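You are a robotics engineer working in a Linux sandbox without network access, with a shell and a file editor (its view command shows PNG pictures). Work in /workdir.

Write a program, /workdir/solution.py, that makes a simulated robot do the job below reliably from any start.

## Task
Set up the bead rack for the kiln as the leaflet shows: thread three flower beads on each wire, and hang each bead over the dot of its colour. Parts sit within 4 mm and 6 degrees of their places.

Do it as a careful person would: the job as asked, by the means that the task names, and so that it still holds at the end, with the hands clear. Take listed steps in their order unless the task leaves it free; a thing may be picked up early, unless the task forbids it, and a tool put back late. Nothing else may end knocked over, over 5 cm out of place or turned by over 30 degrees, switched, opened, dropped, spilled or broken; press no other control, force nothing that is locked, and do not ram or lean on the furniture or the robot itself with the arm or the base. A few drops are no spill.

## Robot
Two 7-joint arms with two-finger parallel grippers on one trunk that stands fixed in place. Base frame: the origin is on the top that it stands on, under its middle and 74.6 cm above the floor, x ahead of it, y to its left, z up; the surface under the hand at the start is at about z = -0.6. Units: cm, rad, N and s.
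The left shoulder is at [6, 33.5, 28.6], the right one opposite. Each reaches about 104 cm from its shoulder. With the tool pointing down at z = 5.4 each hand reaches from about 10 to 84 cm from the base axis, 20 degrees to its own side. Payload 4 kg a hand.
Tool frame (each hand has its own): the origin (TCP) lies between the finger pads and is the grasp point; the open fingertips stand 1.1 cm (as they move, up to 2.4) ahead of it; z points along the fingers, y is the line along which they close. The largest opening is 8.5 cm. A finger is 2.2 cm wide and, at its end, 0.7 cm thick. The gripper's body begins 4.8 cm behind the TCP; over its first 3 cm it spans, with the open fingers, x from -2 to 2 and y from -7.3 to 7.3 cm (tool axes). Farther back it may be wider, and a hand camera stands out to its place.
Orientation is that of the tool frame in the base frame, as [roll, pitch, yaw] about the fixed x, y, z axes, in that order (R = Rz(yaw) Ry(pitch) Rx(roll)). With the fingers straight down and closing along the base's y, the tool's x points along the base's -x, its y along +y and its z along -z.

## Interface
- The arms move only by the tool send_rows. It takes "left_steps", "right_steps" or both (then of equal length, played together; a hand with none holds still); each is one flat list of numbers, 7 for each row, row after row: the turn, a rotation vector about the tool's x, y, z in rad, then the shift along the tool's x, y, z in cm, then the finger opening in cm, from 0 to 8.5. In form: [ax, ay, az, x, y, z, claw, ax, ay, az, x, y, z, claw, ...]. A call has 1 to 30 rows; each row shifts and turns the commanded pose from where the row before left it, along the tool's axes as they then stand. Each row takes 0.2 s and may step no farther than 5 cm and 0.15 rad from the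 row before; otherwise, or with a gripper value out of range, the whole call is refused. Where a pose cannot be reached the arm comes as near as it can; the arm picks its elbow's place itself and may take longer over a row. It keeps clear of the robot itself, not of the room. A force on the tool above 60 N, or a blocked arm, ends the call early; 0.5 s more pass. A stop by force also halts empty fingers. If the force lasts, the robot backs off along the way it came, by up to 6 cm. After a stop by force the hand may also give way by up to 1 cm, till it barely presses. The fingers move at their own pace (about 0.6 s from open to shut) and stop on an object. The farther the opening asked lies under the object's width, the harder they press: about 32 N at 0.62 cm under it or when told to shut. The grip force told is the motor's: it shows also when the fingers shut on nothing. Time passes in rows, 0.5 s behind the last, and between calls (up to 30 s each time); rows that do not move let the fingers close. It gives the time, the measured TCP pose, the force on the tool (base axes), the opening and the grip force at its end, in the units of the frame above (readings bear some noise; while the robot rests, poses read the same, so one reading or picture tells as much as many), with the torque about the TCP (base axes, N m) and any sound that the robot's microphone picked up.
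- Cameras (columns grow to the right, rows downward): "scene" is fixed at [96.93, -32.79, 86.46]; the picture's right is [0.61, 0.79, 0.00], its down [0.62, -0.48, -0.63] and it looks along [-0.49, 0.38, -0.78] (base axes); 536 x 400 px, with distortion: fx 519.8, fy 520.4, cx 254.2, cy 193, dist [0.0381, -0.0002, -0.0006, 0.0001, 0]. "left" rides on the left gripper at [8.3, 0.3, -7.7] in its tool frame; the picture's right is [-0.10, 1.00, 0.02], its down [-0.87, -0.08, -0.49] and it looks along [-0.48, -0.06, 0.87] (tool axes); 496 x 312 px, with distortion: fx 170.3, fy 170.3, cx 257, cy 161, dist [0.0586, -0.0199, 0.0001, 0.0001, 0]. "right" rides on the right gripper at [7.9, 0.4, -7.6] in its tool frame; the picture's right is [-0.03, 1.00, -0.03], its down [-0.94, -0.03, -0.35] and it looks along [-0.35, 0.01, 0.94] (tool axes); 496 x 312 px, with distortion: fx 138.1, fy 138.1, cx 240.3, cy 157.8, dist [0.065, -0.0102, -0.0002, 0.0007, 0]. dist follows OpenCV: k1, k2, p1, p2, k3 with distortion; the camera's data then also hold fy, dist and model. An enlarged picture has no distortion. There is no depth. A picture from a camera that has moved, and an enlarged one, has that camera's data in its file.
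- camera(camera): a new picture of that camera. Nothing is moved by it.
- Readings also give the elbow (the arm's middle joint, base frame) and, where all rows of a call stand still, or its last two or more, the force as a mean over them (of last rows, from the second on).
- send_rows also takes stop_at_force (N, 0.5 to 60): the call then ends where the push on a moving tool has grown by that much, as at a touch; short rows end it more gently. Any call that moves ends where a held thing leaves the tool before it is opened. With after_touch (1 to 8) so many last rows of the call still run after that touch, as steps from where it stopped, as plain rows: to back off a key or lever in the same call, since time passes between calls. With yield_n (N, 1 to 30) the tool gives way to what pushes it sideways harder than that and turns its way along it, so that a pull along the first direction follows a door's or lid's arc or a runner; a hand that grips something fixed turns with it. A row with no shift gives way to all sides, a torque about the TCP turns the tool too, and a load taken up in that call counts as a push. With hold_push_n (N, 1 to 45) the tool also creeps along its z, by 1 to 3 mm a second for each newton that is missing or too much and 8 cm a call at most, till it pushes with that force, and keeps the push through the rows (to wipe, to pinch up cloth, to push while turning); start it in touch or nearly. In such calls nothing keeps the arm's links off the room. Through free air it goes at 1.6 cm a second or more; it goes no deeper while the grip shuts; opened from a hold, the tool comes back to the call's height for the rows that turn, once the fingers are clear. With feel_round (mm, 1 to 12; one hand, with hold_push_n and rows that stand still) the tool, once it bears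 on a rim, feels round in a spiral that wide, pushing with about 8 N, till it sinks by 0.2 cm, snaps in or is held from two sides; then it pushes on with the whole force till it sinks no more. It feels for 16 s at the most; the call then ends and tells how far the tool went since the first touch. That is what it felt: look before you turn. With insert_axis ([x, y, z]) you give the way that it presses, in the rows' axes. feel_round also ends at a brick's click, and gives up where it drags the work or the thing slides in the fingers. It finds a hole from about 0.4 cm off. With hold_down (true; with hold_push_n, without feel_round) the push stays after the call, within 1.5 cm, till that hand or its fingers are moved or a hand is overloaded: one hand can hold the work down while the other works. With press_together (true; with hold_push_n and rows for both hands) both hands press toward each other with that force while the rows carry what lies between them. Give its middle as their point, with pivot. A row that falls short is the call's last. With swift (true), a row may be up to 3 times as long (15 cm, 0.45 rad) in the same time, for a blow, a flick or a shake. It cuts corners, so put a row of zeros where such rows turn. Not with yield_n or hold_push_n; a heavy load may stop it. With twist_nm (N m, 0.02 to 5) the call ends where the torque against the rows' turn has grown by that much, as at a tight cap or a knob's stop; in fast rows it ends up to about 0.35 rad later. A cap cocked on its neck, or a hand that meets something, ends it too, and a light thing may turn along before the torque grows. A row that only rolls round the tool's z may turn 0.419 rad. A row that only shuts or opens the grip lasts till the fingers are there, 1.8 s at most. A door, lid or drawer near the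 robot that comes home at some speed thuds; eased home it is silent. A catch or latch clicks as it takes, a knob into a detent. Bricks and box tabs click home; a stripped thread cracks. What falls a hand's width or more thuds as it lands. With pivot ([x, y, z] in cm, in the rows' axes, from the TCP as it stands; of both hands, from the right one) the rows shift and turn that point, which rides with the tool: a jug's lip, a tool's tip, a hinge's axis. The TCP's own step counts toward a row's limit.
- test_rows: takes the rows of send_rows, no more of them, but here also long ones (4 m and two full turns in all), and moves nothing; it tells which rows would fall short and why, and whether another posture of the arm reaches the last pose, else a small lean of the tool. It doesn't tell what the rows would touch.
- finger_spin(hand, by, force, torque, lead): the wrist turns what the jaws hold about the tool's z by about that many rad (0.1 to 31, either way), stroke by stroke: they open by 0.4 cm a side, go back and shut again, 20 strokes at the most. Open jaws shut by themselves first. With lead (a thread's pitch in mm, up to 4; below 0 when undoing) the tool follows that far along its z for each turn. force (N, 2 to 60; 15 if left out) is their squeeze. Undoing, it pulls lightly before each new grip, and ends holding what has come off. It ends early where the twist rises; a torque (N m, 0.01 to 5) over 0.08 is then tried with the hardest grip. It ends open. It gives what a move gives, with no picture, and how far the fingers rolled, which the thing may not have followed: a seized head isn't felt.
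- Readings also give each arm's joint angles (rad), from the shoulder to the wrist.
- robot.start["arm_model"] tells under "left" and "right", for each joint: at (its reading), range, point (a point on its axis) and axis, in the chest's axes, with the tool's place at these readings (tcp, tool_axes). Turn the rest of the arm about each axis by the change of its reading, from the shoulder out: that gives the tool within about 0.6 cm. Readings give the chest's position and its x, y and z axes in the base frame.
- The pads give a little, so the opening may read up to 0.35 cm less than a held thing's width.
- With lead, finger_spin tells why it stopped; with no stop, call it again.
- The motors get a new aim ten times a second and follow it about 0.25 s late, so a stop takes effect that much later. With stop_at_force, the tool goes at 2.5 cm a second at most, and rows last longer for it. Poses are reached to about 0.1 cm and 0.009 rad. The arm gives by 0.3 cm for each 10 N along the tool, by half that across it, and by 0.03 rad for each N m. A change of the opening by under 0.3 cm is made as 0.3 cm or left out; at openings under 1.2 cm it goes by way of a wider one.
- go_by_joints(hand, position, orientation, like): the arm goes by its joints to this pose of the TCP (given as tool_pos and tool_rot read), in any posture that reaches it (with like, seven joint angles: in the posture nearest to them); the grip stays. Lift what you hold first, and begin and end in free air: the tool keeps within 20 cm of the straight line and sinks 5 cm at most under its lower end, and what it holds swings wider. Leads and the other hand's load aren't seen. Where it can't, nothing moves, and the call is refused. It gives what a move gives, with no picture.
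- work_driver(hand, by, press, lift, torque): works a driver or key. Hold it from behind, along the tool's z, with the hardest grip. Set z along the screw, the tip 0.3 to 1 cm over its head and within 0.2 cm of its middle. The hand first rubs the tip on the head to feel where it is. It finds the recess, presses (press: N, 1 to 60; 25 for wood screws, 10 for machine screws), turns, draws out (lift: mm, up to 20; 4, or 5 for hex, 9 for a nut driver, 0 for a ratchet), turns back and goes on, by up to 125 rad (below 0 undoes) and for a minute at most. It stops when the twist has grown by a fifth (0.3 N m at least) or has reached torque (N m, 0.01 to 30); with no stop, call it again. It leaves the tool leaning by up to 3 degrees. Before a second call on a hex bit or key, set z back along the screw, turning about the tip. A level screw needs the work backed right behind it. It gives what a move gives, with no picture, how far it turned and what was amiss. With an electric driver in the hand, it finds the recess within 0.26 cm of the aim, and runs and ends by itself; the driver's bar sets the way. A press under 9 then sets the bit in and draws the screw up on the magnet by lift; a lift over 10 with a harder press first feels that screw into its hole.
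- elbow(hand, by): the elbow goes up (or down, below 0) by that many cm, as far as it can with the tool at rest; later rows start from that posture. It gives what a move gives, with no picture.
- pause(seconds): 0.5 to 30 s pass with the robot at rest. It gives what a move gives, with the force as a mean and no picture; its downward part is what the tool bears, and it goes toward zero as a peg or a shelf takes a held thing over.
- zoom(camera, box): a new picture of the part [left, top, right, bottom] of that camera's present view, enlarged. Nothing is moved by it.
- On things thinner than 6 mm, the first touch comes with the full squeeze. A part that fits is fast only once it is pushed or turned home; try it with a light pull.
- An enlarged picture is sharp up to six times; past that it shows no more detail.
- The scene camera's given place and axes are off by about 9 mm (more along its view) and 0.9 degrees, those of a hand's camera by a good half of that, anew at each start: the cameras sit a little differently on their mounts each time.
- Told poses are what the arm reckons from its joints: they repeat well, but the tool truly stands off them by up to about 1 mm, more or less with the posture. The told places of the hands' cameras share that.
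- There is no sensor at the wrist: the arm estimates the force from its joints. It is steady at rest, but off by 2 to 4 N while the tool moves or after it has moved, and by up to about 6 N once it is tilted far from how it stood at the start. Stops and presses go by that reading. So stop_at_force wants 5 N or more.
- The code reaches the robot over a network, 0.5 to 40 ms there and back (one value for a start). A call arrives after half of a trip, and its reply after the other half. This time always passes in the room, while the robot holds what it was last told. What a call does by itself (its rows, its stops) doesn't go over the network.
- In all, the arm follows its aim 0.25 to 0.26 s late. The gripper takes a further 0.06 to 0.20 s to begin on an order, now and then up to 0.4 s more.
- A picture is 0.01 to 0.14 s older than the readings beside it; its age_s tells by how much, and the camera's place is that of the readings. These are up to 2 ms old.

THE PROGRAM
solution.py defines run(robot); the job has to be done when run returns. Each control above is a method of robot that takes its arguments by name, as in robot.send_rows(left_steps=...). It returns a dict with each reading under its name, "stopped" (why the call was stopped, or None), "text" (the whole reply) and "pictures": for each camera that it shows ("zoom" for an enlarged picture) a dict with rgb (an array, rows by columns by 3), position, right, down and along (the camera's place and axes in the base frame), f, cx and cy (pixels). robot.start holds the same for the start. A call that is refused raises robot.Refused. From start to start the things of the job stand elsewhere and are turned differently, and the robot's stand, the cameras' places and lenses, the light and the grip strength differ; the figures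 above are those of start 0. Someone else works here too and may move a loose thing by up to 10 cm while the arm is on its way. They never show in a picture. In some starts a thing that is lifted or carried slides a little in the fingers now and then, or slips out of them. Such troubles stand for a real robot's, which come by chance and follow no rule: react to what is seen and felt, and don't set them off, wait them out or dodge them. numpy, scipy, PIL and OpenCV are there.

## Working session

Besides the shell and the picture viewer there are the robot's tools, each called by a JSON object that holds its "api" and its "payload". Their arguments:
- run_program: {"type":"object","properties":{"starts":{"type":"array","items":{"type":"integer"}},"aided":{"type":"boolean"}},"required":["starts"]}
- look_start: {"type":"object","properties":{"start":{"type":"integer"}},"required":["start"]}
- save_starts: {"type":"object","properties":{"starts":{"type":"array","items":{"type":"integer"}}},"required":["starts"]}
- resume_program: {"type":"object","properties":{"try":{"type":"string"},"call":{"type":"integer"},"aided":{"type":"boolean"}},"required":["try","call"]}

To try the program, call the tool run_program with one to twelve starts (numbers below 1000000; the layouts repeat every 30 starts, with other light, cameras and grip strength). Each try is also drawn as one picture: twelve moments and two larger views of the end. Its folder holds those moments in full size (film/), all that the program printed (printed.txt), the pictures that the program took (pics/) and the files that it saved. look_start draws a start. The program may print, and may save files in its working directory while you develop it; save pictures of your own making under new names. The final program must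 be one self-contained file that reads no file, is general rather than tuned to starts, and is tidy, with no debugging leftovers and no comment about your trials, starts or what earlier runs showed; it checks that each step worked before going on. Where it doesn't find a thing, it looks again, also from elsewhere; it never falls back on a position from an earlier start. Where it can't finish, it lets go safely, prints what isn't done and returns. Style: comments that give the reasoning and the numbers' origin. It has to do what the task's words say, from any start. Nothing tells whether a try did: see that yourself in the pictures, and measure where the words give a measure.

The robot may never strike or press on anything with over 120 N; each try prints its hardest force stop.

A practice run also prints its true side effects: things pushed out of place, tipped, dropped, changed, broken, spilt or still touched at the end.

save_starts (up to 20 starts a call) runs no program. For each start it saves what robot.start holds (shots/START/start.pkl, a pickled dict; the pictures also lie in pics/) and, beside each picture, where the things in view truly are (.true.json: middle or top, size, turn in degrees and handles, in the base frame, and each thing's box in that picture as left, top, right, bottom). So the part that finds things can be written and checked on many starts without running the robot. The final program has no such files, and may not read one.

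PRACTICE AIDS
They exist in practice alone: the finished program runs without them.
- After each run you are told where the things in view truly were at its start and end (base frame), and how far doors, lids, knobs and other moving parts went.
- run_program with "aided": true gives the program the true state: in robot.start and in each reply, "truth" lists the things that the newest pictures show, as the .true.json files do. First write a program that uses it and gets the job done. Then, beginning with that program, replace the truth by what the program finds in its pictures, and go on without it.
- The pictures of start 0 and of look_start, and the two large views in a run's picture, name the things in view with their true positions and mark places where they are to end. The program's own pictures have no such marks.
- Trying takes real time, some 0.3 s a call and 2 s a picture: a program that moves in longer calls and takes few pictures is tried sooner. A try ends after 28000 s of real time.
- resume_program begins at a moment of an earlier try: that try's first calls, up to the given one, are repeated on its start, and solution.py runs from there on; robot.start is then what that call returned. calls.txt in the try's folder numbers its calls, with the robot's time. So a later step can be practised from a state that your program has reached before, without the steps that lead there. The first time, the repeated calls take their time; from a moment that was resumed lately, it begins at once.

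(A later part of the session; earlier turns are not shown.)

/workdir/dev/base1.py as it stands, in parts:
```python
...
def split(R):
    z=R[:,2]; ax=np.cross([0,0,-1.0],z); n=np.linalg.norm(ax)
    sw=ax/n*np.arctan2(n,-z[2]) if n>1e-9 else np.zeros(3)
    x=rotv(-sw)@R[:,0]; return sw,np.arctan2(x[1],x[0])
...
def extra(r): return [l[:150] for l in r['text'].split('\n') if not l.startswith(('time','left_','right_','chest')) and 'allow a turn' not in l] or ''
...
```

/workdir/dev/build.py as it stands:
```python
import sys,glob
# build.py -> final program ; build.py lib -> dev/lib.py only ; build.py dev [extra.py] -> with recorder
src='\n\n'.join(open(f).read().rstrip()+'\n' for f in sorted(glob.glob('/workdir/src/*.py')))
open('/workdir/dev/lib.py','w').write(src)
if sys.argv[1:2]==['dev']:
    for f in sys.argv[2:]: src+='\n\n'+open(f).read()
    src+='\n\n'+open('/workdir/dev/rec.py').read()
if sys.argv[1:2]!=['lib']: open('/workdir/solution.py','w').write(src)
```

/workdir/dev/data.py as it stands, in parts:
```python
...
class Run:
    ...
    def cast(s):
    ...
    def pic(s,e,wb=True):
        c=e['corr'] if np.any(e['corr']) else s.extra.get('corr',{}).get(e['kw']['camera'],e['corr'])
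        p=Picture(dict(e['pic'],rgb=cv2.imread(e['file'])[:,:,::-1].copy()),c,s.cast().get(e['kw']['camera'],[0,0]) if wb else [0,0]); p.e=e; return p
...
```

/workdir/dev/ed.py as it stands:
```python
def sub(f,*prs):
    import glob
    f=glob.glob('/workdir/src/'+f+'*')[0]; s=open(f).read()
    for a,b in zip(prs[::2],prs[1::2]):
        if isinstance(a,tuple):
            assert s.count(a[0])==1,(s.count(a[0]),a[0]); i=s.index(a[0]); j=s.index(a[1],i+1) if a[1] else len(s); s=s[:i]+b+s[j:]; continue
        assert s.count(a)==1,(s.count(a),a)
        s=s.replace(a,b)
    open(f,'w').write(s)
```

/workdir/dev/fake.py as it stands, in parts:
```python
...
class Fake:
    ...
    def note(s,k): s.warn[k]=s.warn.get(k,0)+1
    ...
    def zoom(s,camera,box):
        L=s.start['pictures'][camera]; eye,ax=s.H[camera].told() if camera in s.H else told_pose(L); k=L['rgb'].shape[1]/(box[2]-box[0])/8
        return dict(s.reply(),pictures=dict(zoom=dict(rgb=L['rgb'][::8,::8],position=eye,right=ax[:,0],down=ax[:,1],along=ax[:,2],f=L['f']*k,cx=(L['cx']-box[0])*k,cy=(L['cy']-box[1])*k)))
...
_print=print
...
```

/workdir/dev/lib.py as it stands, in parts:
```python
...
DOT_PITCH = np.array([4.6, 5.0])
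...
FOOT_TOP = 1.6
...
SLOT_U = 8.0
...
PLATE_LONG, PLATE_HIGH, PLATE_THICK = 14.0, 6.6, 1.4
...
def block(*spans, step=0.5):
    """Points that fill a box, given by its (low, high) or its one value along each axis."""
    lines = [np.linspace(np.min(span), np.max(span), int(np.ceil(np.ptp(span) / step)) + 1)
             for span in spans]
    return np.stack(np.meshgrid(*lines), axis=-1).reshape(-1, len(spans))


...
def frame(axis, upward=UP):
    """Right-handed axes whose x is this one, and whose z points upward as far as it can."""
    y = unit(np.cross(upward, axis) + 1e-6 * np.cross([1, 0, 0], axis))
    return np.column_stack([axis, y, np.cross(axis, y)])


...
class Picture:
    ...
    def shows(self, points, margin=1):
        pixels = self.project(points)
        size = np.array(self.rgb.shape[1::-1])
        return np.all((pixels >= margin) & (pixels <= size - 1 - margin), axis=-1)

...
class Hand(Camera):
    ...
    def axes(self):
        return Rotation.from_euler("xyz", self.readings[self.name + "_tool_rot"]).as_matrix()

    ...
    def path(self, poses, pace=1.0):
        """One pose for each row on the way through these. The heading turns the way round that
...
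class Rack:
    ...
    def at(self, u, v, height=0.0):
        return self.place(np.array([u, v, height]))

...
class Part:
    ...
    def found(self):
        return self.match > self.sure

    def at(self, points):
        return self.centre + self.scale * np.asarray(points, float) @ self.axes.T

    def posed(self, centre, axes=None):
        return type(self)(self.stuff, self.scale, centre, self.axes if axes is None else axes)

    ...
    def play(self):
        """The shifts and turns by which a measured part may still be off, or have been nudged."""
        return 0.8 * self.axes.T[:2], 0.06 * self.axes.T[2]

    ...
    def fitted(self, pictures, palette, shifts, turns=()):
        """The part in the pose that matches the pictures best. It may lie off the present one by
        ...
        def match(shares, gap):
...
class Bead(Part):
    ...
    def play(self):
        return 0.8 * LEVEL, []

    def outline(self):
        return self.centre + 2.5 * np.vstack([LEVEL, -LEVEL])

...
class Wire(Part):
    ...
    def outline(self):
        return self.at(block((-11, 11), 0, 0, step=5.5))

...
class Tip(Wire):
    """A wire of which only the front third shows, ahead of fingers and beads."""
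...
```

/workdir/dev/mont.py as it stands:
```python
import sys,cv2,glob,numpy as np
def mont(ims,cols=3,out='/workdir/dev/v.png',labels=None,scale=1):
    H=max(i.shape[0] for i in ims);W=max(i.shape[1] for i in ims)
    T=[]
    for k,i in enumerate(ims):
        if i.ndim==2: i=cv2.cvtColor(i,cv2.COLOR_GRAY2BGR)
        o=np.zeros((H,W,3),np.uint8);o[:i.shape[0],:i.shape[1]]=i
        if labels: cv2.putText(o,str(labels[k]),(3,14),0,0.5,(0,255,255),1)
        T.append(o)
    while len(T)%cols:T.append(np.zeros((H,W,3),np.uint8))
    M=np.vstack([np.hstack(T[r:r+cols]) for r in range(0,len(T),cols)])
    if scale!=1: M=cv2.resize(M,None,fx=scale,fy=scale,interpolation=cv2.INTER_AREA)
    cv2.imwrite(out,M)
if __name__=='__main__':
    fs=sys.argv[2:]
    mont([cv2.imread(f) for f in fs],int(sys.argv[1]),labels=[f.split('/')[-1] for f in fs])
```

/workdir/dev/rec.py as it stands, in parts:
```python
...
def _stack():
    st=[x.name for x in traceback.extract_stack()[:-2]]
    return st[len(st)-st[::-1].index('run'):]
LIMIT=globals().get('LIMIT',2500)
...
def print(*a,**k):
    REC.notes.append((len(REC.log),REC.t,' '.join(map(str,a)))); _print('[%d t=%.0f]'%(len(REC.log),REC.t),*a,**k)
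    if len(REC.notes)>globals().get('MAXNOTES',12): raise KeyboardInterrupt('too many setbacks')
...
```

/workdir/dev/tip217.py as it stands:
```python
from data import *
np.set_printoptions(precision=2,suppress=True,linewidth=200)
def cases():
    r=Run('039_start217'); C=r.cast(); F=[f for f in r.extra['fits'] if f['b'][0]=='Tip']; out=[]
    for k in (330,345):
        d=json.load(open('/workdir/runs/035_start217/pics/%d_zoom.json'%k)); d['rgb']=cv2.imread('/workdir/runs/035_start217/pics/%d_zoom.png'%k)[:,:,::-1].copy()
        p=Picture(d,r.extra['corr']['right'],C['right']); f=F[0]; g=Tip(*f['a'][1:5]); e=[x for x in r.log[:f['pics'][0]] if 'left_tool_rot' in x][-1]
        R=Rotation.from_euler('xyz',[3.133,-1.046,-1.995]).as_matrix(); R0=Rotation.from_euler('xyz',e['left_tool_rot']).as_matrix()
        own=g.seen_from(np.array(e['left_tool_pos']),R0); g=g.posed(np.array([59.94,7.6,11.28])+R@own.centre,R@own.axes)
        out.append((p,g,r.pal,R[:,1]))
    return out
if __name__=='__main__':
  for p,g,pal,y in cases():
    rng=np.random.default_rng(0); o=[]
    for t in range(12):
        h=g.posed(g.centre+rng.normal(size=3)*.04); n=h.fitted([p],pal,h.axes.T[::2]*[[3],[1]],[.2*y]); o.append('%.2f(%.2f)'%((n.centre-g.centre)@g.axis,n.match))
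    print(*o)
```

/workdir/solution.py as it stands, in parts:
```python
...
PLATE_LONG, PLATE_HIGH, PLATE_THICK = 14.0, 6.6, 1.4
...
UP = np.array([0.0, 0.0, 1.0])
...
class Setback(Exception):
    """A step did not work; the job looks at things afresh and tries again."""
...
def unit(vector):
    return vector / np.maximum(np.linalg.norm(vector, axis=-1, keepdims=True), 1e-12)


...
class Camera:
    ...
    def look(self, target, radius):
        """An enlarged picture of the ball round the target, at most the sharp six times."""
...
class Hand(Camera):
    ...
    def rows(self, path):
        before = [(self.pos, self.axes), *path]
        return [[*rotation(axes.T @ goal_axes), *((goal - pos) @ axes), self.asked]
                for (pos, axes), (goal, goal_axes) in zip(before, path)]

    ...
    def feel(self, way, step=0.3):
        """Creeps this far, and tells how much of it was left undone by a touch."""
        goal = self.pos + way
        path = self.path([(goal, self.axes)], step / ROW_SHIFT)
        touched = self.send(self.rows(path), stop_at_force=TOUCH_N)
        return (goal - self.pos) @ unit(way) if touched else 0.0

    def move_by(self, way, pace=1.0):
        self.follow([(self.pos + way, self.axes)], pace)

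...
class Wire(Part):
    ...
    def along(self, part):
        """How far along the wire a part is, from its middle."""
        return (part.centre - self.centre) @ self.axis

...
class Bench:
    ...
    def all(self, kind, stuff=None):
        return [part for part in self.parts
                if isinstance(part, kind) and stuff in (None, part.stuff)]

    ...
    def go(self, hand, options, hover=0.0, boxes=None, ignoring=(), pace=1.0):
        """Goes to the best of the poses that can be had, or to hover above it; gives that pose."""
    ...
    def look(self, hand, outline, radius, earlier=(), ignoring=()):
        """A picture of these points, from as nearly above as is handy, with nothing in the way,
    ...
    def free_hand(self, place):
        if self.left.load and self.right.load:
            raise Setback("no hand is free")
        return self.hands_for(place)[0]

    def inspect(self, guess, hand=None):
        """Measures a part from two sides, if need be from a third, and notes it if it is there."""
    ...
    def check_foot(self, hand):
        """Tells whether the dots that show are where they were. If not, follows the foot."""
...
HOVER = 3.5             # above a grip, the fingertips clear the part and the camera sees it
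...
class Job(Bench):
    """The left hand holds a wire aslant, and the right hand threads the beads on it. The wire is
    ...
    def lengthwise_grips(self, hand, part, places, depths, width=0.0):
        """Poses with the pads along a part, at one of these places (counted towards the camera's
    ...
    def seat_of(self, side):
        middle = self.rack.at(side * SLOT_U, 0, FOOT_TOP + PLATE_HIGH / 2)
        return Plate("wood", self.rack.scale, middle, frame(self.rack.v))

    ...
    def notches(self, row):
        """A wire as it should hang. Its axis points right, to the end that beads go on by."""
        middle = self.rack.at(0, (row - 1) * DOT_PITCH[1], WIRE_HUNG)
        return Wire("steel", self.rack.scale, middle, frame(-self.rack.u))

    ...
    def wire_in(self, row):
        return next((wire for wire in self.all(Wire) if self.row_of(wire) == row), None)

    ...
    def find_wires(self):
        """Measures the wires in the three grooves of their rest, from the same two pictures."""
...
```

View /workdir/dev/v.png

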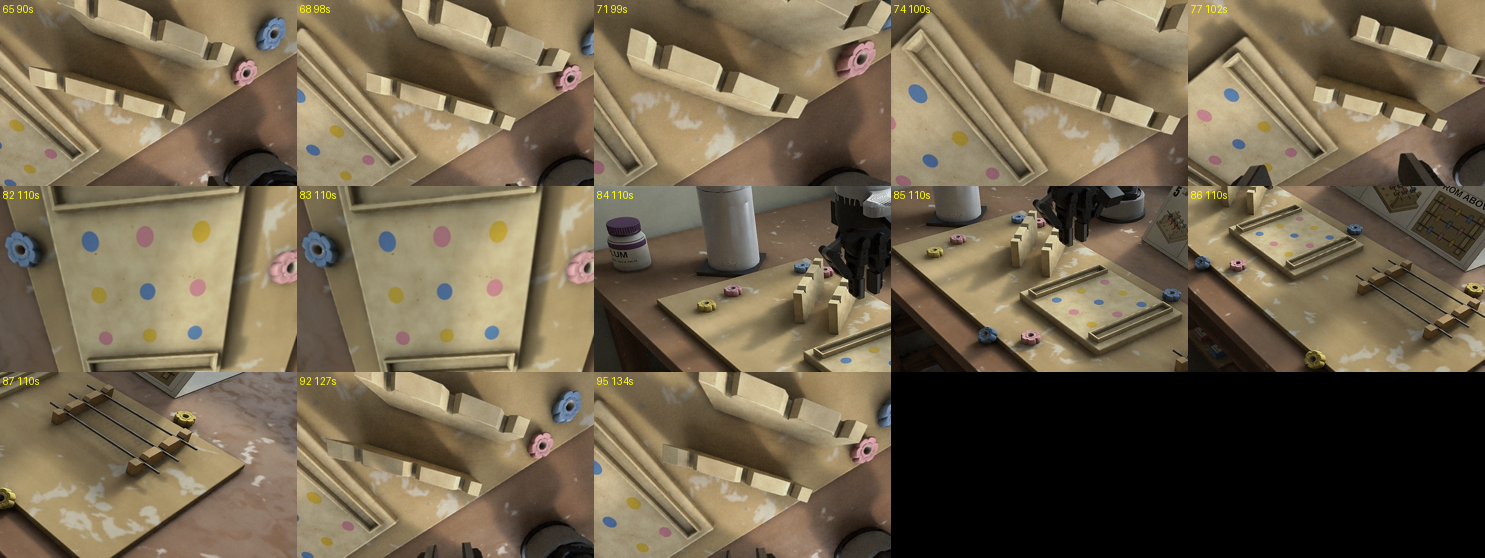

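```bash
cd /workdir; sed -n 343,371p src/50_job.py; cat > /tmp/e.py <<'EOF'
import sys; sys.path.insert(0,'/workdir/dev')
from ed import sub
sub('30',
'''                count += np.sum(weight * np.where(seen, 1, 0.3), axis=1)
''','''                count += np.sum(np.maximum(weight, 0) * np.where(seen, 1, 0.3), axis=1)
''',
'''    either_way = 0.8        # it gleams, and is seen against the dark bench
''','''    either_way = 0.8        # it gleams, and is seen against the dark bench

    def probes(self, eyes, gap):
        """Flanks that go on past the end count against it, or any mark could pass for the end."""
        *pair, weight = super().probes(eyes, gap)
        last = np.r_[21:25, 46:50]      # of each flank; shifted, they lie 3 to 11 mm past the end
        return (*(np.hstack([side, side[:, last] + 1.5 * self.AXIS]) for side in pair),
                np.r_[weight, -1.5 * weight[last]])
''',
'''        found.match = match(np.median(best, axis=0), 0.15)[0]
        return found
''','''        found.match = match(np.median(best, axis=0), 0.15)[0]
        return found

    def simplest(self, pictures, palette, *freedoms):
        """Of fits with ever more shifts and turns, the first that matches about as well as any."""
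        fits = [self.fitted(pictures, palette, *freedom) for freedom in freedoms]
        return next(fit for fit in fits if fit.match > max(each.match for each in fits) - 0.07)
''',
'''        return self.at(block((-8, 8), 0, PLATE_HIGH / 2, step=4))
''','''        return self.at(block((-8, 8), 0, PLATE_HIGH / 2, step=4))

    def settled(self, floor, pictures, palette):
        # Taken to be a whole notch farther along than it is, a plate still matches by 0.8.
        rivals = [self.posed(self.at([way * DOT_PITCH[1], 0, 0])) for way in (-1, 1)]
        return max(self, *(rival.fitted(pictures, palette, *self.play()) for rival in rivals),
                   key=lambda plate: plate.match)
''')
sub('50',
'''        fits = [part.fitted(pictures, self.palette, *freedom) for freedom in (
            [0.1 * shifts], [slide * shifts], [slide * shifts, pivot * hand.axes[:, 1]])]
        part = next(fit for fit in fits if fit.match > max(each.match for each in fits) - 0.07)
''','''        part = part.simplest(pictures, self.palette, [0.1 * shifts], [slide * shifts],
                             [slide * shifts, pivot * hand.axes[:, 1]])
''',
'''            tip = tip.fitted([picture], self.palette, tip.axes.T[::2] * [[3], [1]],
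                             [0.2 * left.axes[:, 1]])
''','''            tip = tip.simplest([picture], self.palette, *(
                (tip.axes.T[::2] * [[slide], [1]], 0.2 * left.axes[:, 1]) for slide in (0.5, 3)))
''')
EOF
python3 /tmp/e.py; python3 dev/build.py lib; cat > dev/tipfit.py <<'EOF'
import os; os.environ['OMP_NUM_THREADS']='1'; os.environ['OPENBLAS_NUM_THREADS']='1'
from data import *
from multiprocessing import Pool
np.set_printoptions(precision=2,suppress=True,linewidth=200)
def one(n):
    r=Run(n); out=[]
    for j,f in enumerate([f for f in r.extra.get('fits',[]) if f['b'][0]=='Tip']):
        e=r.log[f['pics'][0]-1]; a,b=Tip(*f['a'][1:5]),Tip(*f['b'][1:5])
        W=np.array([t['centre'] for t in e.get('truth') or [] if 'wire' in t['name']]).reshape(-1,3)
        if not len(W): continue
        c=W[np.linalg.norm(W-a.centre,axis=1).argmin()]
        if np.linalg.norm(c-a.centre)>4: continue
        p=r.pic(e); y=np.ravel(f['turns']); fr=[(a.axes.T[::2]*[[s],[1]],y) for s in(.5,3)]
        n0,n1=[a.fitted([p],r.pal,*x) for x in fr]; off=[-2,2,-1,1][j%4]
        n2=a.posed(a.centre+off*a.axis).simplest([p],r.pal,*fr)
        lat=np.linalg.norm(np.cross(n0.at([10,0,0])-b.at([10,0,0]),a.axis))
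        out.append((n,e['i'],f['b'][5],n0.match,(n0.centre-c)@a.axis,n1.match,(n1.centre-c)@a.axis,n2.match,(n2.centre-c)@a.axis,lat,off))
    return out
if __name__=='__main__':
    N=[n.split('/')[-2] for n in sorted(glob.glob('/workdir/runs/0[23]*/log.pkl'))]; N=[n for n in N if n[:3] in('021','022','023','024','032','033','034','039')]
    with Pool(2) as P: D=sum(P.map(one,N,1),[])
    X=np.array([d[2:] for d in D]); print(len(X))
    for k,nm in enumerate('oldmatch narrow_m narrow_e wide_m wide_e off_m off_e lateral'.split()): print('%-9s'%nm,np.percentile(X[:,k],[0,1,10,50,90,99,100]))
    for d in D:
        if d[3]<.72 or abs(d[6])>.6 or abs(d[8])>.7: print(d[0],d[1],np.array(d[2:]))
EOF
cd dev; python3 tip217.py; time python3 tipfit.py
```

```text
    def riders(self, part):
        return list(filter(part.carries, self.all(Bead))) if isinstance(part, Wire) else []

    def order(self, row):
        """A row's colours as they are threaded: the first bead ends up at the left."""
        return self.palette.pattern[row][::-1]

    def notches(self, row):
        """A wire as it should hang. Its axis points right, to the end that beads go on by."""
        middle = self.rack.at(0, (row - 1) * DOT_PITCH[1], WIRE_HUNG)
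        return Wire("steel", self.rack.scale, middle, frame(-self.rack.u))

    def row_of(self, wire):
        """The row in whose notches a wire hangs, if any."""
        for row in range(3):
            goal = self.notches(row)
            if (np.all(np.abs((wire.centre - goal.centre) @ goal.axes) < [3.5, 0.6, 0.8])
                    and abs(wire.axis @ goal.axis) > np.cos(0.1)):
                return row
        return None

    def wire_in(self, row):
        return next((wire for wire in self.all(Wire) if self.row_of(wire) == row), None)

    def strung(self, row):
        """Whether a row's wire hangs with all its beads, in the order of the dots."""
        beads = sorted(self.riders(self.wire_in(row)), key=self.notches(row).along)
        return [bead.stuff for bead in beads] == self.order(row)

0.78(0.76) 0.78(0.76) 1.24(0.82) 0.71(0.76) 0.65(0.76) 0.74(0.76) 0.76(0.76) 0.85(0.77) 0.81(0.76) 1.15(0.82) 0.72(0.76) 0.79(0.77)
0.71(0.87) 0.72(0.87) 0.75(0.87) 0.63(0.86) 0.56(0.86) 0.67(0.86) 0.69(0.87) 0.81(0.87) 0.75(0.87) 0.65(0.86) 0.64(0.86) 0.73(0.87)
354
oldmatch  [0.78 0.87 0.97 0.99 1.   1.   1.  ]
narrow_m  [0.68 0.77 0.85 0.92 0.96 0.98 0.98]
narrow_e  [-0.46 -0.38 -0.26  0.09  0.24  0.44  0.55]
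wide_m    [0.67 0.79 0.86 0.92 0.96 0.98 0.98]
wide_e    [-0.48 -0.42 -0.29  0.11  0.42  1.14  1.68]
off_m     [0.66 0.76 0.84 0.92 0.96 0.98 0.98]
off_e     [-2.54 -2.26 -0.58  0.1   0.64  1.34  1.72]
lateral   [0.   0.   0.   0.02 0.06 0.09 0.12]
021_start79 667 [ 0.99  0.88  0.01  0.9   0.78  0.9   0.78  0.05 -2.  ]
021_start79 683 [1.   0.91 0.07 0.88 0.67 0.87 0.68 0.01 2.  ]
021_start79 697 [ 0.97  0.88  0.12  0.85  0.73  0.85  0.74  0.05 -1.  ]
021_start81 354 [ 1.    0.91  0.09  0.91 -0.07  0.86 -1.81  0.04 -2.  ]
021_start81 538 [ 1.    0.88 -0.27  0.88 -0.28  0.82 -1.92  0.04 -2.  ]
021_start84 369 [ 1.    0.85  0.16  0.86  0.76  0.8  -1.82  0.01 -2.  ]
021_start85 228 [ 1.    0.85 -0.26  0.85 -0.26  0.87 -1.92  0.04 -2.  ]
021_start86 216 [ 1.    0.93  0.11  0.93  0.11  0.87 -1.94  0.01 -2.  ]
021_start88 355 [0.99 0.91 0.   0.91 0.02 0.88 0.72 0.04 1.  ]
021_start88 556 [ 0.98  0.84 -0.04  0.84 -0.04  0.86 -2.13  0.03 -2.  ]
021_start90 223 [ 0.98  0.84 -0.18  0.84 -0.18  0.8  -1.65  0.02 -2.  ]
021_start90 237 [ 0.99  0.86 -0.23  0.84  1.06  0.78  1.51  0.02  2.  ]
021_start90 251 [ 0.98  0.81  0.32  0.9   1.39  0.82 -0.63  0.01 -1.  ]
021_start90 411 [0.99 0.88 0.29 0.87 1.12 0.85 1.14 0.01 1.  ]
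021_start90 425 [ 0.97  0.89  0.17  0.82  1.07  0.82 -2.23  0.04 -2.  ]
021_start90 439 [1.   0.85 0.23 0.91 1.26 0.85 1.69 0.02 2.  ]
021_start90 586 [ 0.99  0.89  0.17  0.89  0.19  0.87 -1.43  0.01 -1.  ]
021_start90 600 [0.97 0.87 0.04 0.9  1.04 0.9  1.03 0.08 1.  ]
021_start94 397 [ 1.    0.91  0.13  0.91  0.13  0.84 -2.05  0.03 -2.  ]
021_start94 557 [ 0.99  0.9   0.12  0.9   0.12  0.85 -1.74  0.05 -2.  ]
021_start98 256 [ 0.78  0.68  0.44  0.67  0.15  0.66 -0.49  0.07 -1.  ]
021_start99 239 [ 1.    0.91 -0.12  0.84  0.72  0.78  1.45  0.01  2.  ]
021_start99 374 [ 0.99  0.94 -0.11  0.93 -0.11  0.88 -1.92  0.04 -2.  ]
021_start99 557 [ 0.99  0.92 -0.1   0.92 -0.1   0.85 -2.2   0.02 -2.  ]
022_start100 619 [ 0.92  0.81 -0.08  0.86  0.69  0.86  0.69  0.01 -2.  ]
022_start101 228 [ 0.99  0.89  0.09  0.89  0.09  0.87 -1.82  0.02 -2.  ]
022_start101 422 [ 0.99  0.91  0.2   0.91  0.2   0.86 -1.76  0.03 -2.  ]
022_start103 225 [0.99 0.83 0.22 0.83 0.22 0.87 0.74 0.04 2.  ]
022_start103 239 [ 0.97  0.81  0.24  0.91  1.12  0.91  1.12  0.09 -1.  ]
022_start103 349 [ 0.99  0.86 -0.24  0.9   0.73  0.91  0.75  0.09  1.  ]
022_start104 575 [ 0.99  0.91  0.13  0.91  0.17  0.88 -1.78  0.   -2.  ]
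022_start79 253 [1.   0.92 0.1  0.85 0.78 0.84 0.78 0.05 2.  ]
022_start79 267 [ 0.97  0.89  0.09  0.87  0.72  0.87  0.73  0.01 -1.  ]
022_start91 489 [0.99 0.91 0.13 0.91 0.14 0.87 1.24 0.01 1.  ]
022_start95 530 [ 0.99  0.93  0.18  0.93  0.2   0.87 -1.62  0.03 -2.  ]
022_start96 199 [ 1.    0.94 -0.24  0.93 -0.22  0.88 -1.91  0.04 -2.  ]
022_start96 570 [ 0.99  0.9  -0.27  0.9  -0.27  0.86 -1.84  0.03 -2.  ]
022_start98 209 [ 0.95  0.85 -0.36  0.85 -0.37  0.79 -1.84  0.01 -2.  ]
022_start98 342 [0.9  0.77 0.21 0.77 0.21 0.77 0.94 0.02 1.  ]
022_start98 356 [ 0.86  0.7   0.22  0.79 -0.29  0.71  0.22  0.01 -2.  ]
023_start110 975 [ 1.    0.9  -0.07  0.91 -0.08  0.87 -2.23  0.05 -2.  ]
023_start112 314 [ 0.99  0.89  0.43  0.84  0.6   0.89  0.44  0.03 -2.  ]
023_start112 644 [ 0.99  0.88 -0.02  0.87  0.43  0.81 -2.3   0.   -2.  ]
023_start112 845 [ 0.99  0.82  0.21  0.86  0.39  0.88 -1.94  0.   -2.  ]
023_start117 207 [ 0.98  0.85  0.1   0.85  0.09  0.82 -2.54  0.04 -2.  ]
032_start122 803 [1.   0.94 0.13 0.94 0.13 0.87 0.78 0.   1.  ]
032_start122 817 [ 1.    0.91  0.18  0.9  -0.33  0.84 -1.86  0.01 -2.  ]
032_start127 289 [0.98 0.92 0.1  0.92 0.1  0.9  0.72 0.04 2.  ]
032_start127 460 [0.99 0.91 0.14 0.91 0.12 0.89 0.83 0.06 1.  ]
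032_start127 796 [ 0.97  0.85  0.15  0.82  0.65  0.82  0.65  0.03 -2.  ]
032_start136 205 [ 0.97  0.79  0.03  0.79  0.04  0.73 -1.94  0.06 -2.  ]
032_start208 631 [0.99 0.92 0.06 0.92 0.07 0.89 0.71 0.   1.  ]
033_start127 491 [0.99 0.94 0.14 0.93 0.19 0.9  0.93 0.04 1.  ]
033_start127 505 [ 0.99  0.87  0.01  0.83  0.7   0.82  0.7   0.03 -2.  ]
033_start127 769 [ 0.99  0.87  0.12  0.82  0.74  0.83  0.74  0.01 -2.  ]
033_start135 253 [ 1.    0.86 -0.28  0.86 -0.29  0.86 -1.85  0.05 -2.  ]
033_start135 268 [1.   0.81 0.04 0.83 1.68 0.81 1.72 0.05 2.  ]
033_start135 282 [ 0.99  0.85  0.55  0.86  1.17  0.8  -0.66  0.01 -1.  ]
033_start135 558 [ 1.    0.94  0.01  0.94  0.02  0.88 -2.11  0.07 -2.  ]
033_start135 851 [ 1.    0.92  0.06  0.92  0.06  0.87 -2.16  0.02 -2.  ]
034_start123 261 [0.99 0.95 0.28 0.96 0.69 0.96 0.69 0.03 2.  ]
034_start123 275 [ 0.99  0.9   0.28  0.93  0.99  0.93  0.99  0.04 -1.  ]
034_start135 232 [ 1.    0.89 -0.29  0.89 -0.29  0.85 -2.33  0.04 -2.  ]
034_start153 440 [0.99 0.93 0.09 0.93 0.1  0.91 0.84 0.01 1.  ]
034_start153 456 [ 0.99  0.91  0.07  0.91  0.07  0.87 -2.33  0.01 -2.  ]
034_start153 716 [ 1.    0.92  0.17  0.92  0.2   0.86 -1.88  0.03 -2.  ]
039_start187 282 [0.97 0.86 0.02 0.86 0.02 0.87 0.81 0.06 2.  ]
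039_start187 296 [ 0.95  0.86  0.41  0.92  0.72  0.89  0.67  0.04 -1.  ]
039_start217 285 [0.95 0.86 0.09 0.89 0.78 0.88 1.02 0.06 2.  ]
039_start217 299 [ 0.92  0.83  0.04  0.87  0.72  0.87  0.72  0.06 -1.  ]
real	0m39.227s
user	1m14.427s
sys	0m1.949s
```

```bash
cd /workdir; cat > /tmp/e.py <<'EOF'
import sys; sys.path.insert(0,'/workdir/dev')
from ed import sub
sub('30',
'''np.sum(np.maximum(weight, 0) * np.where''','''np.sum(weight * np.where''',
('''
    def probes(self, eyes, gap):
        """Flanks that go on past''','''

class Plate(Part)'''),'')
EOF
python3 /tmp/e.py; diff /tmp/src_v8/30_things.py src/30_things.py; python3 dev/build.py lib; cat > dev/tipfit.py <<'EOF'
import os; os.environ['OMP_NUM_THREADS']='1'; os.environ['OPENBLAS_NUM_THREADS']='1'
from data import *
from multiprocessing import Pool
import tip217
np.set_printoptions(precision=2,suppress=True,linewidth=200)
def test(p,a,pal,y,c):
    row=[]
    for off in (0,1,2,3):
        g=a.posed(a.centre+off*a.axis); n0,n1=[g.fitted([p],pal,a.axes.T[::2]*[[s],[1]],y) for s in(.5,3)]
        row.append((n0.match,n1.match-n0.match,(n0.centre-c)@a.axis,(n1.centre-c)@a.axis))
    return row
def one(n):
    r=Run(n); out=[]
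    for j,f in enumerate([f for f in r.extra.get('fits',[]) if f['b'][0]=='Tip']):
        e=r.log[f['pics'][0]-1]; a=Tip(*f['a'][1:5])
        W=np.array([t['centre'] for t in e.get('truth') or [] if 'wire' in t['name']]).reshape(-1,3)
        if not len(W): continue
        c=W[np.linalg.norm(W-a.centre,axis=1).argmin()]
        if np.linalg.norm(c-a.centre)<4: out.append(test(r.pic(e),a,r.pal,np.ravel(f['turns']),c))
    return out
if __name__=='__main__':
    N=[n.split('/')[-2] for n in sorted(glob.glob('/workdir/runs/0[23]*/log.pkl'))]; N=[n for n in N if n[:3] in('021','022','023','024','032','033','034','039')]
    with Pool(2) as P: X=np.array(sum(P.map(one,N,1),[]))
    for off in range(4):
        print('slid back',off)
        for k,nm in enumerate('narrow_m gain narrow_e wide_e'.split()): print('  %-9s'%nm,np.percentile(X[:,off,k],[0,1,10,50,90,99,100]))
    for p,g,pal,y in tip217.cases(): print(np.array(test(p,g,pal,.2*y,g.centre))[0])
EOF
cd dev; time python3 tipfit.py
```

```text
101a102,106
>     def simplest(self, pictures, palette, *freedoms):
>         """Of fits with ever more shifts and turns, the first that matches about as well as any."""
>         fits = [self.fitted(pictures, palette, *freedom) for freedom in freedoms]
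>         return next(fit for fit in fits if fit.match > max(each.match for each in fits) - 0.07)
> 
279a285,290
> 
>     def settled(self, floor, pictures, palette):
>         # Taken to be a whole notch farther along than it is, a plate still matches by 0.8.
>         rivals = [self.posed(self.at([way * DOT_PITCH[1], 0, 0])) for way in (-1, 1)]
>         return max(self, *(rival.fitted(pictures, palette, *self.play()) for rival in rivals),
>                    key=lambda plate: plate.match)
slid back 0
  narrow_m  [0.79 0.88 0.96 0.99 1.   1.   1.  ]
  gain      [-0.01 -0.01 -0.    0.    0.01  0.03  0.05]
  narrow_e  [-0.48 -0.43 -0.35 -0.12  0.16  0.32  0.35]
  wide_e    [-0.6  -0.54 -0.43 -0.29  0.16  0.29  0.37]
slid back 1
  narrow_m  [0.8  0.81 0.86 0.91 0.98 1.   1.  ]
  gain      [-0.08 -0.01  0.    0.07  0.12  0.17  0.18]
  narrow_e  [0.18 0.23 0.45 0.68 1.07 1.36 1.49]
  wide_e    [-0.6  -0.53 -0.42 -0.26  0.2   0.36  0.5 ]
slid back 2
  narrow_m  [0.69 0.73 0.76 0.82 0.88 0.92 0.93]
  gain      [-0.02  0.05  0.1   0.16  0.22  0.26  0.31]
  narrow_e  [1.16 1.23 1.45 1.61 2.25 2.51 2.56]
  wide_e    [-0.6  -0.52 -0.4  -0.15  0.23  0.46  0.66]
slid back 3
  narrow_m  [0.59 0.63 0.68 0.75 0.84 0.9  0.92]
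  gain      [-0.05  0.03  0.11  0.22  0.3   0.33  0.37]
  narrow_e  [2.22 2.27 2.45 2.63 2.98 3.28 3.41]
  wide_e    [-0.3  -0.16 -0.    0.12  0.3   0.73  0.78]
[ 0.91  0.   -0.16 -0.17]
[ 0.93  0.03 -0.2  -2.31]
real	1m11.269s
user	2m16.271s
sys	0m2.512s
```

```bash
cd /workdir; cat > dev/platefit.py <<'EOF'
import os; os.environ['OMP_NUM_THREADS']='1'; os.environ['OPENBLAS_NUM_THREADS']='1'
from data import *
from multiprocessing import Pool
np.set_printoptions(precision=2,suppress=True,linewidth=200)
def one(n):
    r=Run(n); out=[]; r.cast(); al=[]
    E=[e for e in r.z if 'measure_row' in e['stack']]
    for e in E[::2]:
        p=r.pic(e); T=np.array([t['centre'] for t in e['truth'] if 'plate' in t['name']]).reshape(-1,3)
        for side in(-1,1):
            seat=Plate('wood',r.rack.scale,r.rack.at(side*SLOT_U,0,FOOT_TOP+PLATE_HIGH/2),frame(r.rack.v))
            if not len(T) or np.linalg.norm(T-seat.centre,axis=1).min()>.4: continue
            sh=p.shows(seat.outline()[None]).mean()
            if sh<.75: continue
            f=seat.fitted([p],r.pal,seat.axes.T[:2]*[[.5],[2.2]]); g=seat.fitted([p],r.pal,seat.axes.T[:2]*.4)
            out.append((n,e['i'],side,f.match,(f.centre-seat.centre)@r.rack.u*side,g.match))
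    for f in r.extra['fits']:
        if 'Plate' in f['b'][0] and f['stack'][-1]=='inspect' and f['b'][5]>.75:
            import lib
            b=getattr(lib,f['b'][0])(*f['b'][1:5]); P=[r.pic(r.log[i-1]) for i in f['pics']]
            R=[b.posed(b.at([w*5,0,0])).fitted(P,r.pal,*b.play()).match for w in(-1,1)]
            al.append((n,f['i'],f['b'][0],f['b'][5],max(R)))
    return out,al
if __name__=='__main__':
    N=[n.split('/')[-2] for n in sorted(glob.glob('/workdir/runs/0[23]*/log.pkl'))]; N=[n for n in N if n[:3] in('021','022','024','032','033','034','039')]
    with Pool(2) as P: R=P.map(one,N,1)
    D=sum([r[0] for r in R],[]); A=sum([r[1] for r in R],[])
    X=np.array([d[3:] for d in D]); print(len(X))
    for k,nm in enumerate('match off narrow'.split()): print('%-9s'%nm,np.percentile(X[:,k],[0,1,10,50,90,99,100]))
    for d in D:
        if d[3]<.55 or abs(d[4])>.45: print(d[:3],np.array(d[3:]))
    Y=np.array([a[3:] for a in A]); print(len(Y),'true',np.percentile(Y[:,0],[0,1,10,50]),'alias',np.percentile(Y[:,1],[50,90,99,100]),'margin',np.percentile(Y[:,0]-Y[:,1],[0,1,10,50]))
    for a in A:
        if a[3]-a[4]<.06: print(a)
EOF
cd dev; time python3 platefit.py | tail -40
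```

```text
515
match     [0.64 0.72 0.85 0.95 0.99 1.   1.  ]
off       [-0.23 -0.2  -0.13 -0.03  0.05  0.11  0.13]
narrow    [0.64 0.72 0.85 0.95 0.99 1.   1.  ]
187 true [0.89 0.9  0.93 0.98] alias [0.72 0.76 0.79 0.8 ] margin [0.18 0.19 0.22 0.25]
real	0m39.578s
user	1m13.348s
sys	0m0.914s
```

```bash
cd /workdir && cat > /tmp/e.py <<'EOF'
import sys; sys.path.insert(0,'/workdir/dev')
from ed import sub
sub('50',
'''
    # --- Beads
''','''
    def check_plate(self, side):
        """Sees that a plate is still upright. After a knock it stays leaning on the rim of its
        slot, with its top 1.6 cm aside, and has to be pushed back."""
        pictures = []
        for _ in range(4):
            seat = self.seat_of(side)
            pictures.append(self.look(self.left, seat.outline(), 8.5, pictures, self.parts))
            plate = seat.fitted(pictures[-1:], self.palette, seat.axes.T[:2] * [[0.5], [2.2]])
            aside = (plate.centre - seat.centre) @ self.rack.u
            if plate.match > plate.sure_close:
                if abs(aside) < 0.6:    # three times the error of measuring
                    return
                if self.check_foot(self.left):
                    self.push_plate(plate, -aside * self.rack.u)
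        raise Setback("a plate no longer stands upright in its slot")

    def push_plate(self, plate, way):
        """Pushes a plate's top with shut fingers, midway between two wires. They start 0.6 cm off
        its face and stop 0.3 cm short, from where it drops upright by itself."""
        place = plate.at([2.5, 0, PLATE_HIGH / 2]) - (PLATE_THICK / 2 + 1.1 + 0.6) * unit(way)
        hand = self.free_hand(place)
        hand.asked = 0
        grips = self.lengthwise_grips(hand, self.notches(0).posed(place), [0], [0.55])
        pos, _ = self.go(hand, grips, HOVER, ignoring=self.parts)
        if hand.feel(pos - hand.pos) < 0.3:
            hand.feel(way + 0.3 * unit(way))
        hand.move_by(HOVER * UP)

    # --- Beads
''',
'''            if wire.found:
                self.note(wire, *beads)
''','''            # Shifted this far, an end may have dropped off its plate, which one view hardly shows.
            if abs(goal.along(wire)) > 1.8:
                if not (self.inspect(wire, self.left) and self.wire_in(row)):
                    break
            if wire.found:
                self.note(wire, *beads)
''',
'''        if not self.all(Wire) and not self.left.load:
            self.find_wires()
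''','''        if not self.left.load:
            self.check_plate(-1)
            self.check_plate(1)
            if not self.all(Wire):
                self.find_wires()
''',
'''job.make_row, row) for row, name in rows[:2])]''','''job.make_row, row) for row, name in rows)]''')
EOF
python3 /tmp/e.py; awk 'length>100{print FILENAME": "FNR}' src/*.py; cat > dev/inj3.py <<'EOF'
MAXNOTES=14; LIMIT=2600
_r=np.random.default_rng(); _sr=Job.space_row; _done=set()
def _tilts(s):
    return [t['tilt'] for t in s.scene.robot.zoom(camera='scene',box=[0,0,500,390])['truth'] if 'plate' in t['name']]
def _space(s,row):
    _sr(s,row)
    if row not in _done:
        _done.add(row); side=int(_r.choice([-1,1])); out=int(_r.choice([-1,1]))
        s.push_plate(s.seat_of(side),1.85*side*out*s.rack.u); _print('t%.0f row'%REC.t,row,'leaned side',side,'out',out,_tilts(s))
Job.space_row=_space
_pp=Job.push_plate
def _push(s,p,w):
    _pp(s,p,w)
    if 'check_plate' in _stack(): _print('  pushed back %.2f'%np.linalg.norm(w),_tilts(s))
Job.push_plate=_push
_hw=Job.hang_wire; _k=[int(_r.integers(0,3))]
def _hang(s,row):
    if row==_k[0] and len(s.left.load)==4 and _r.random()<.6:
        d=_r.choice([-1,1])*2.9; s.left.load=[p.posed(p.centre+[d,0,0]) for p in s.left.load]; _print('t%.0f row'%REC.t,row,'hung off by',d); _k[0]=9
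    _hw(s,row)
Job.hang_wire=_hang
EOF
python3 dev/build.py dev dev/inj3.py; python3 dev/fake.py 0 2 7 16
```

```text
0 t=556 cpu=19 near=4.5 OK 
2 t=626 cpu=17 near=2.8 OK 
7 t=709 cpu=21 near=2.6 OK 
16 t=620 cpu=16 near=1.9 OK 
```

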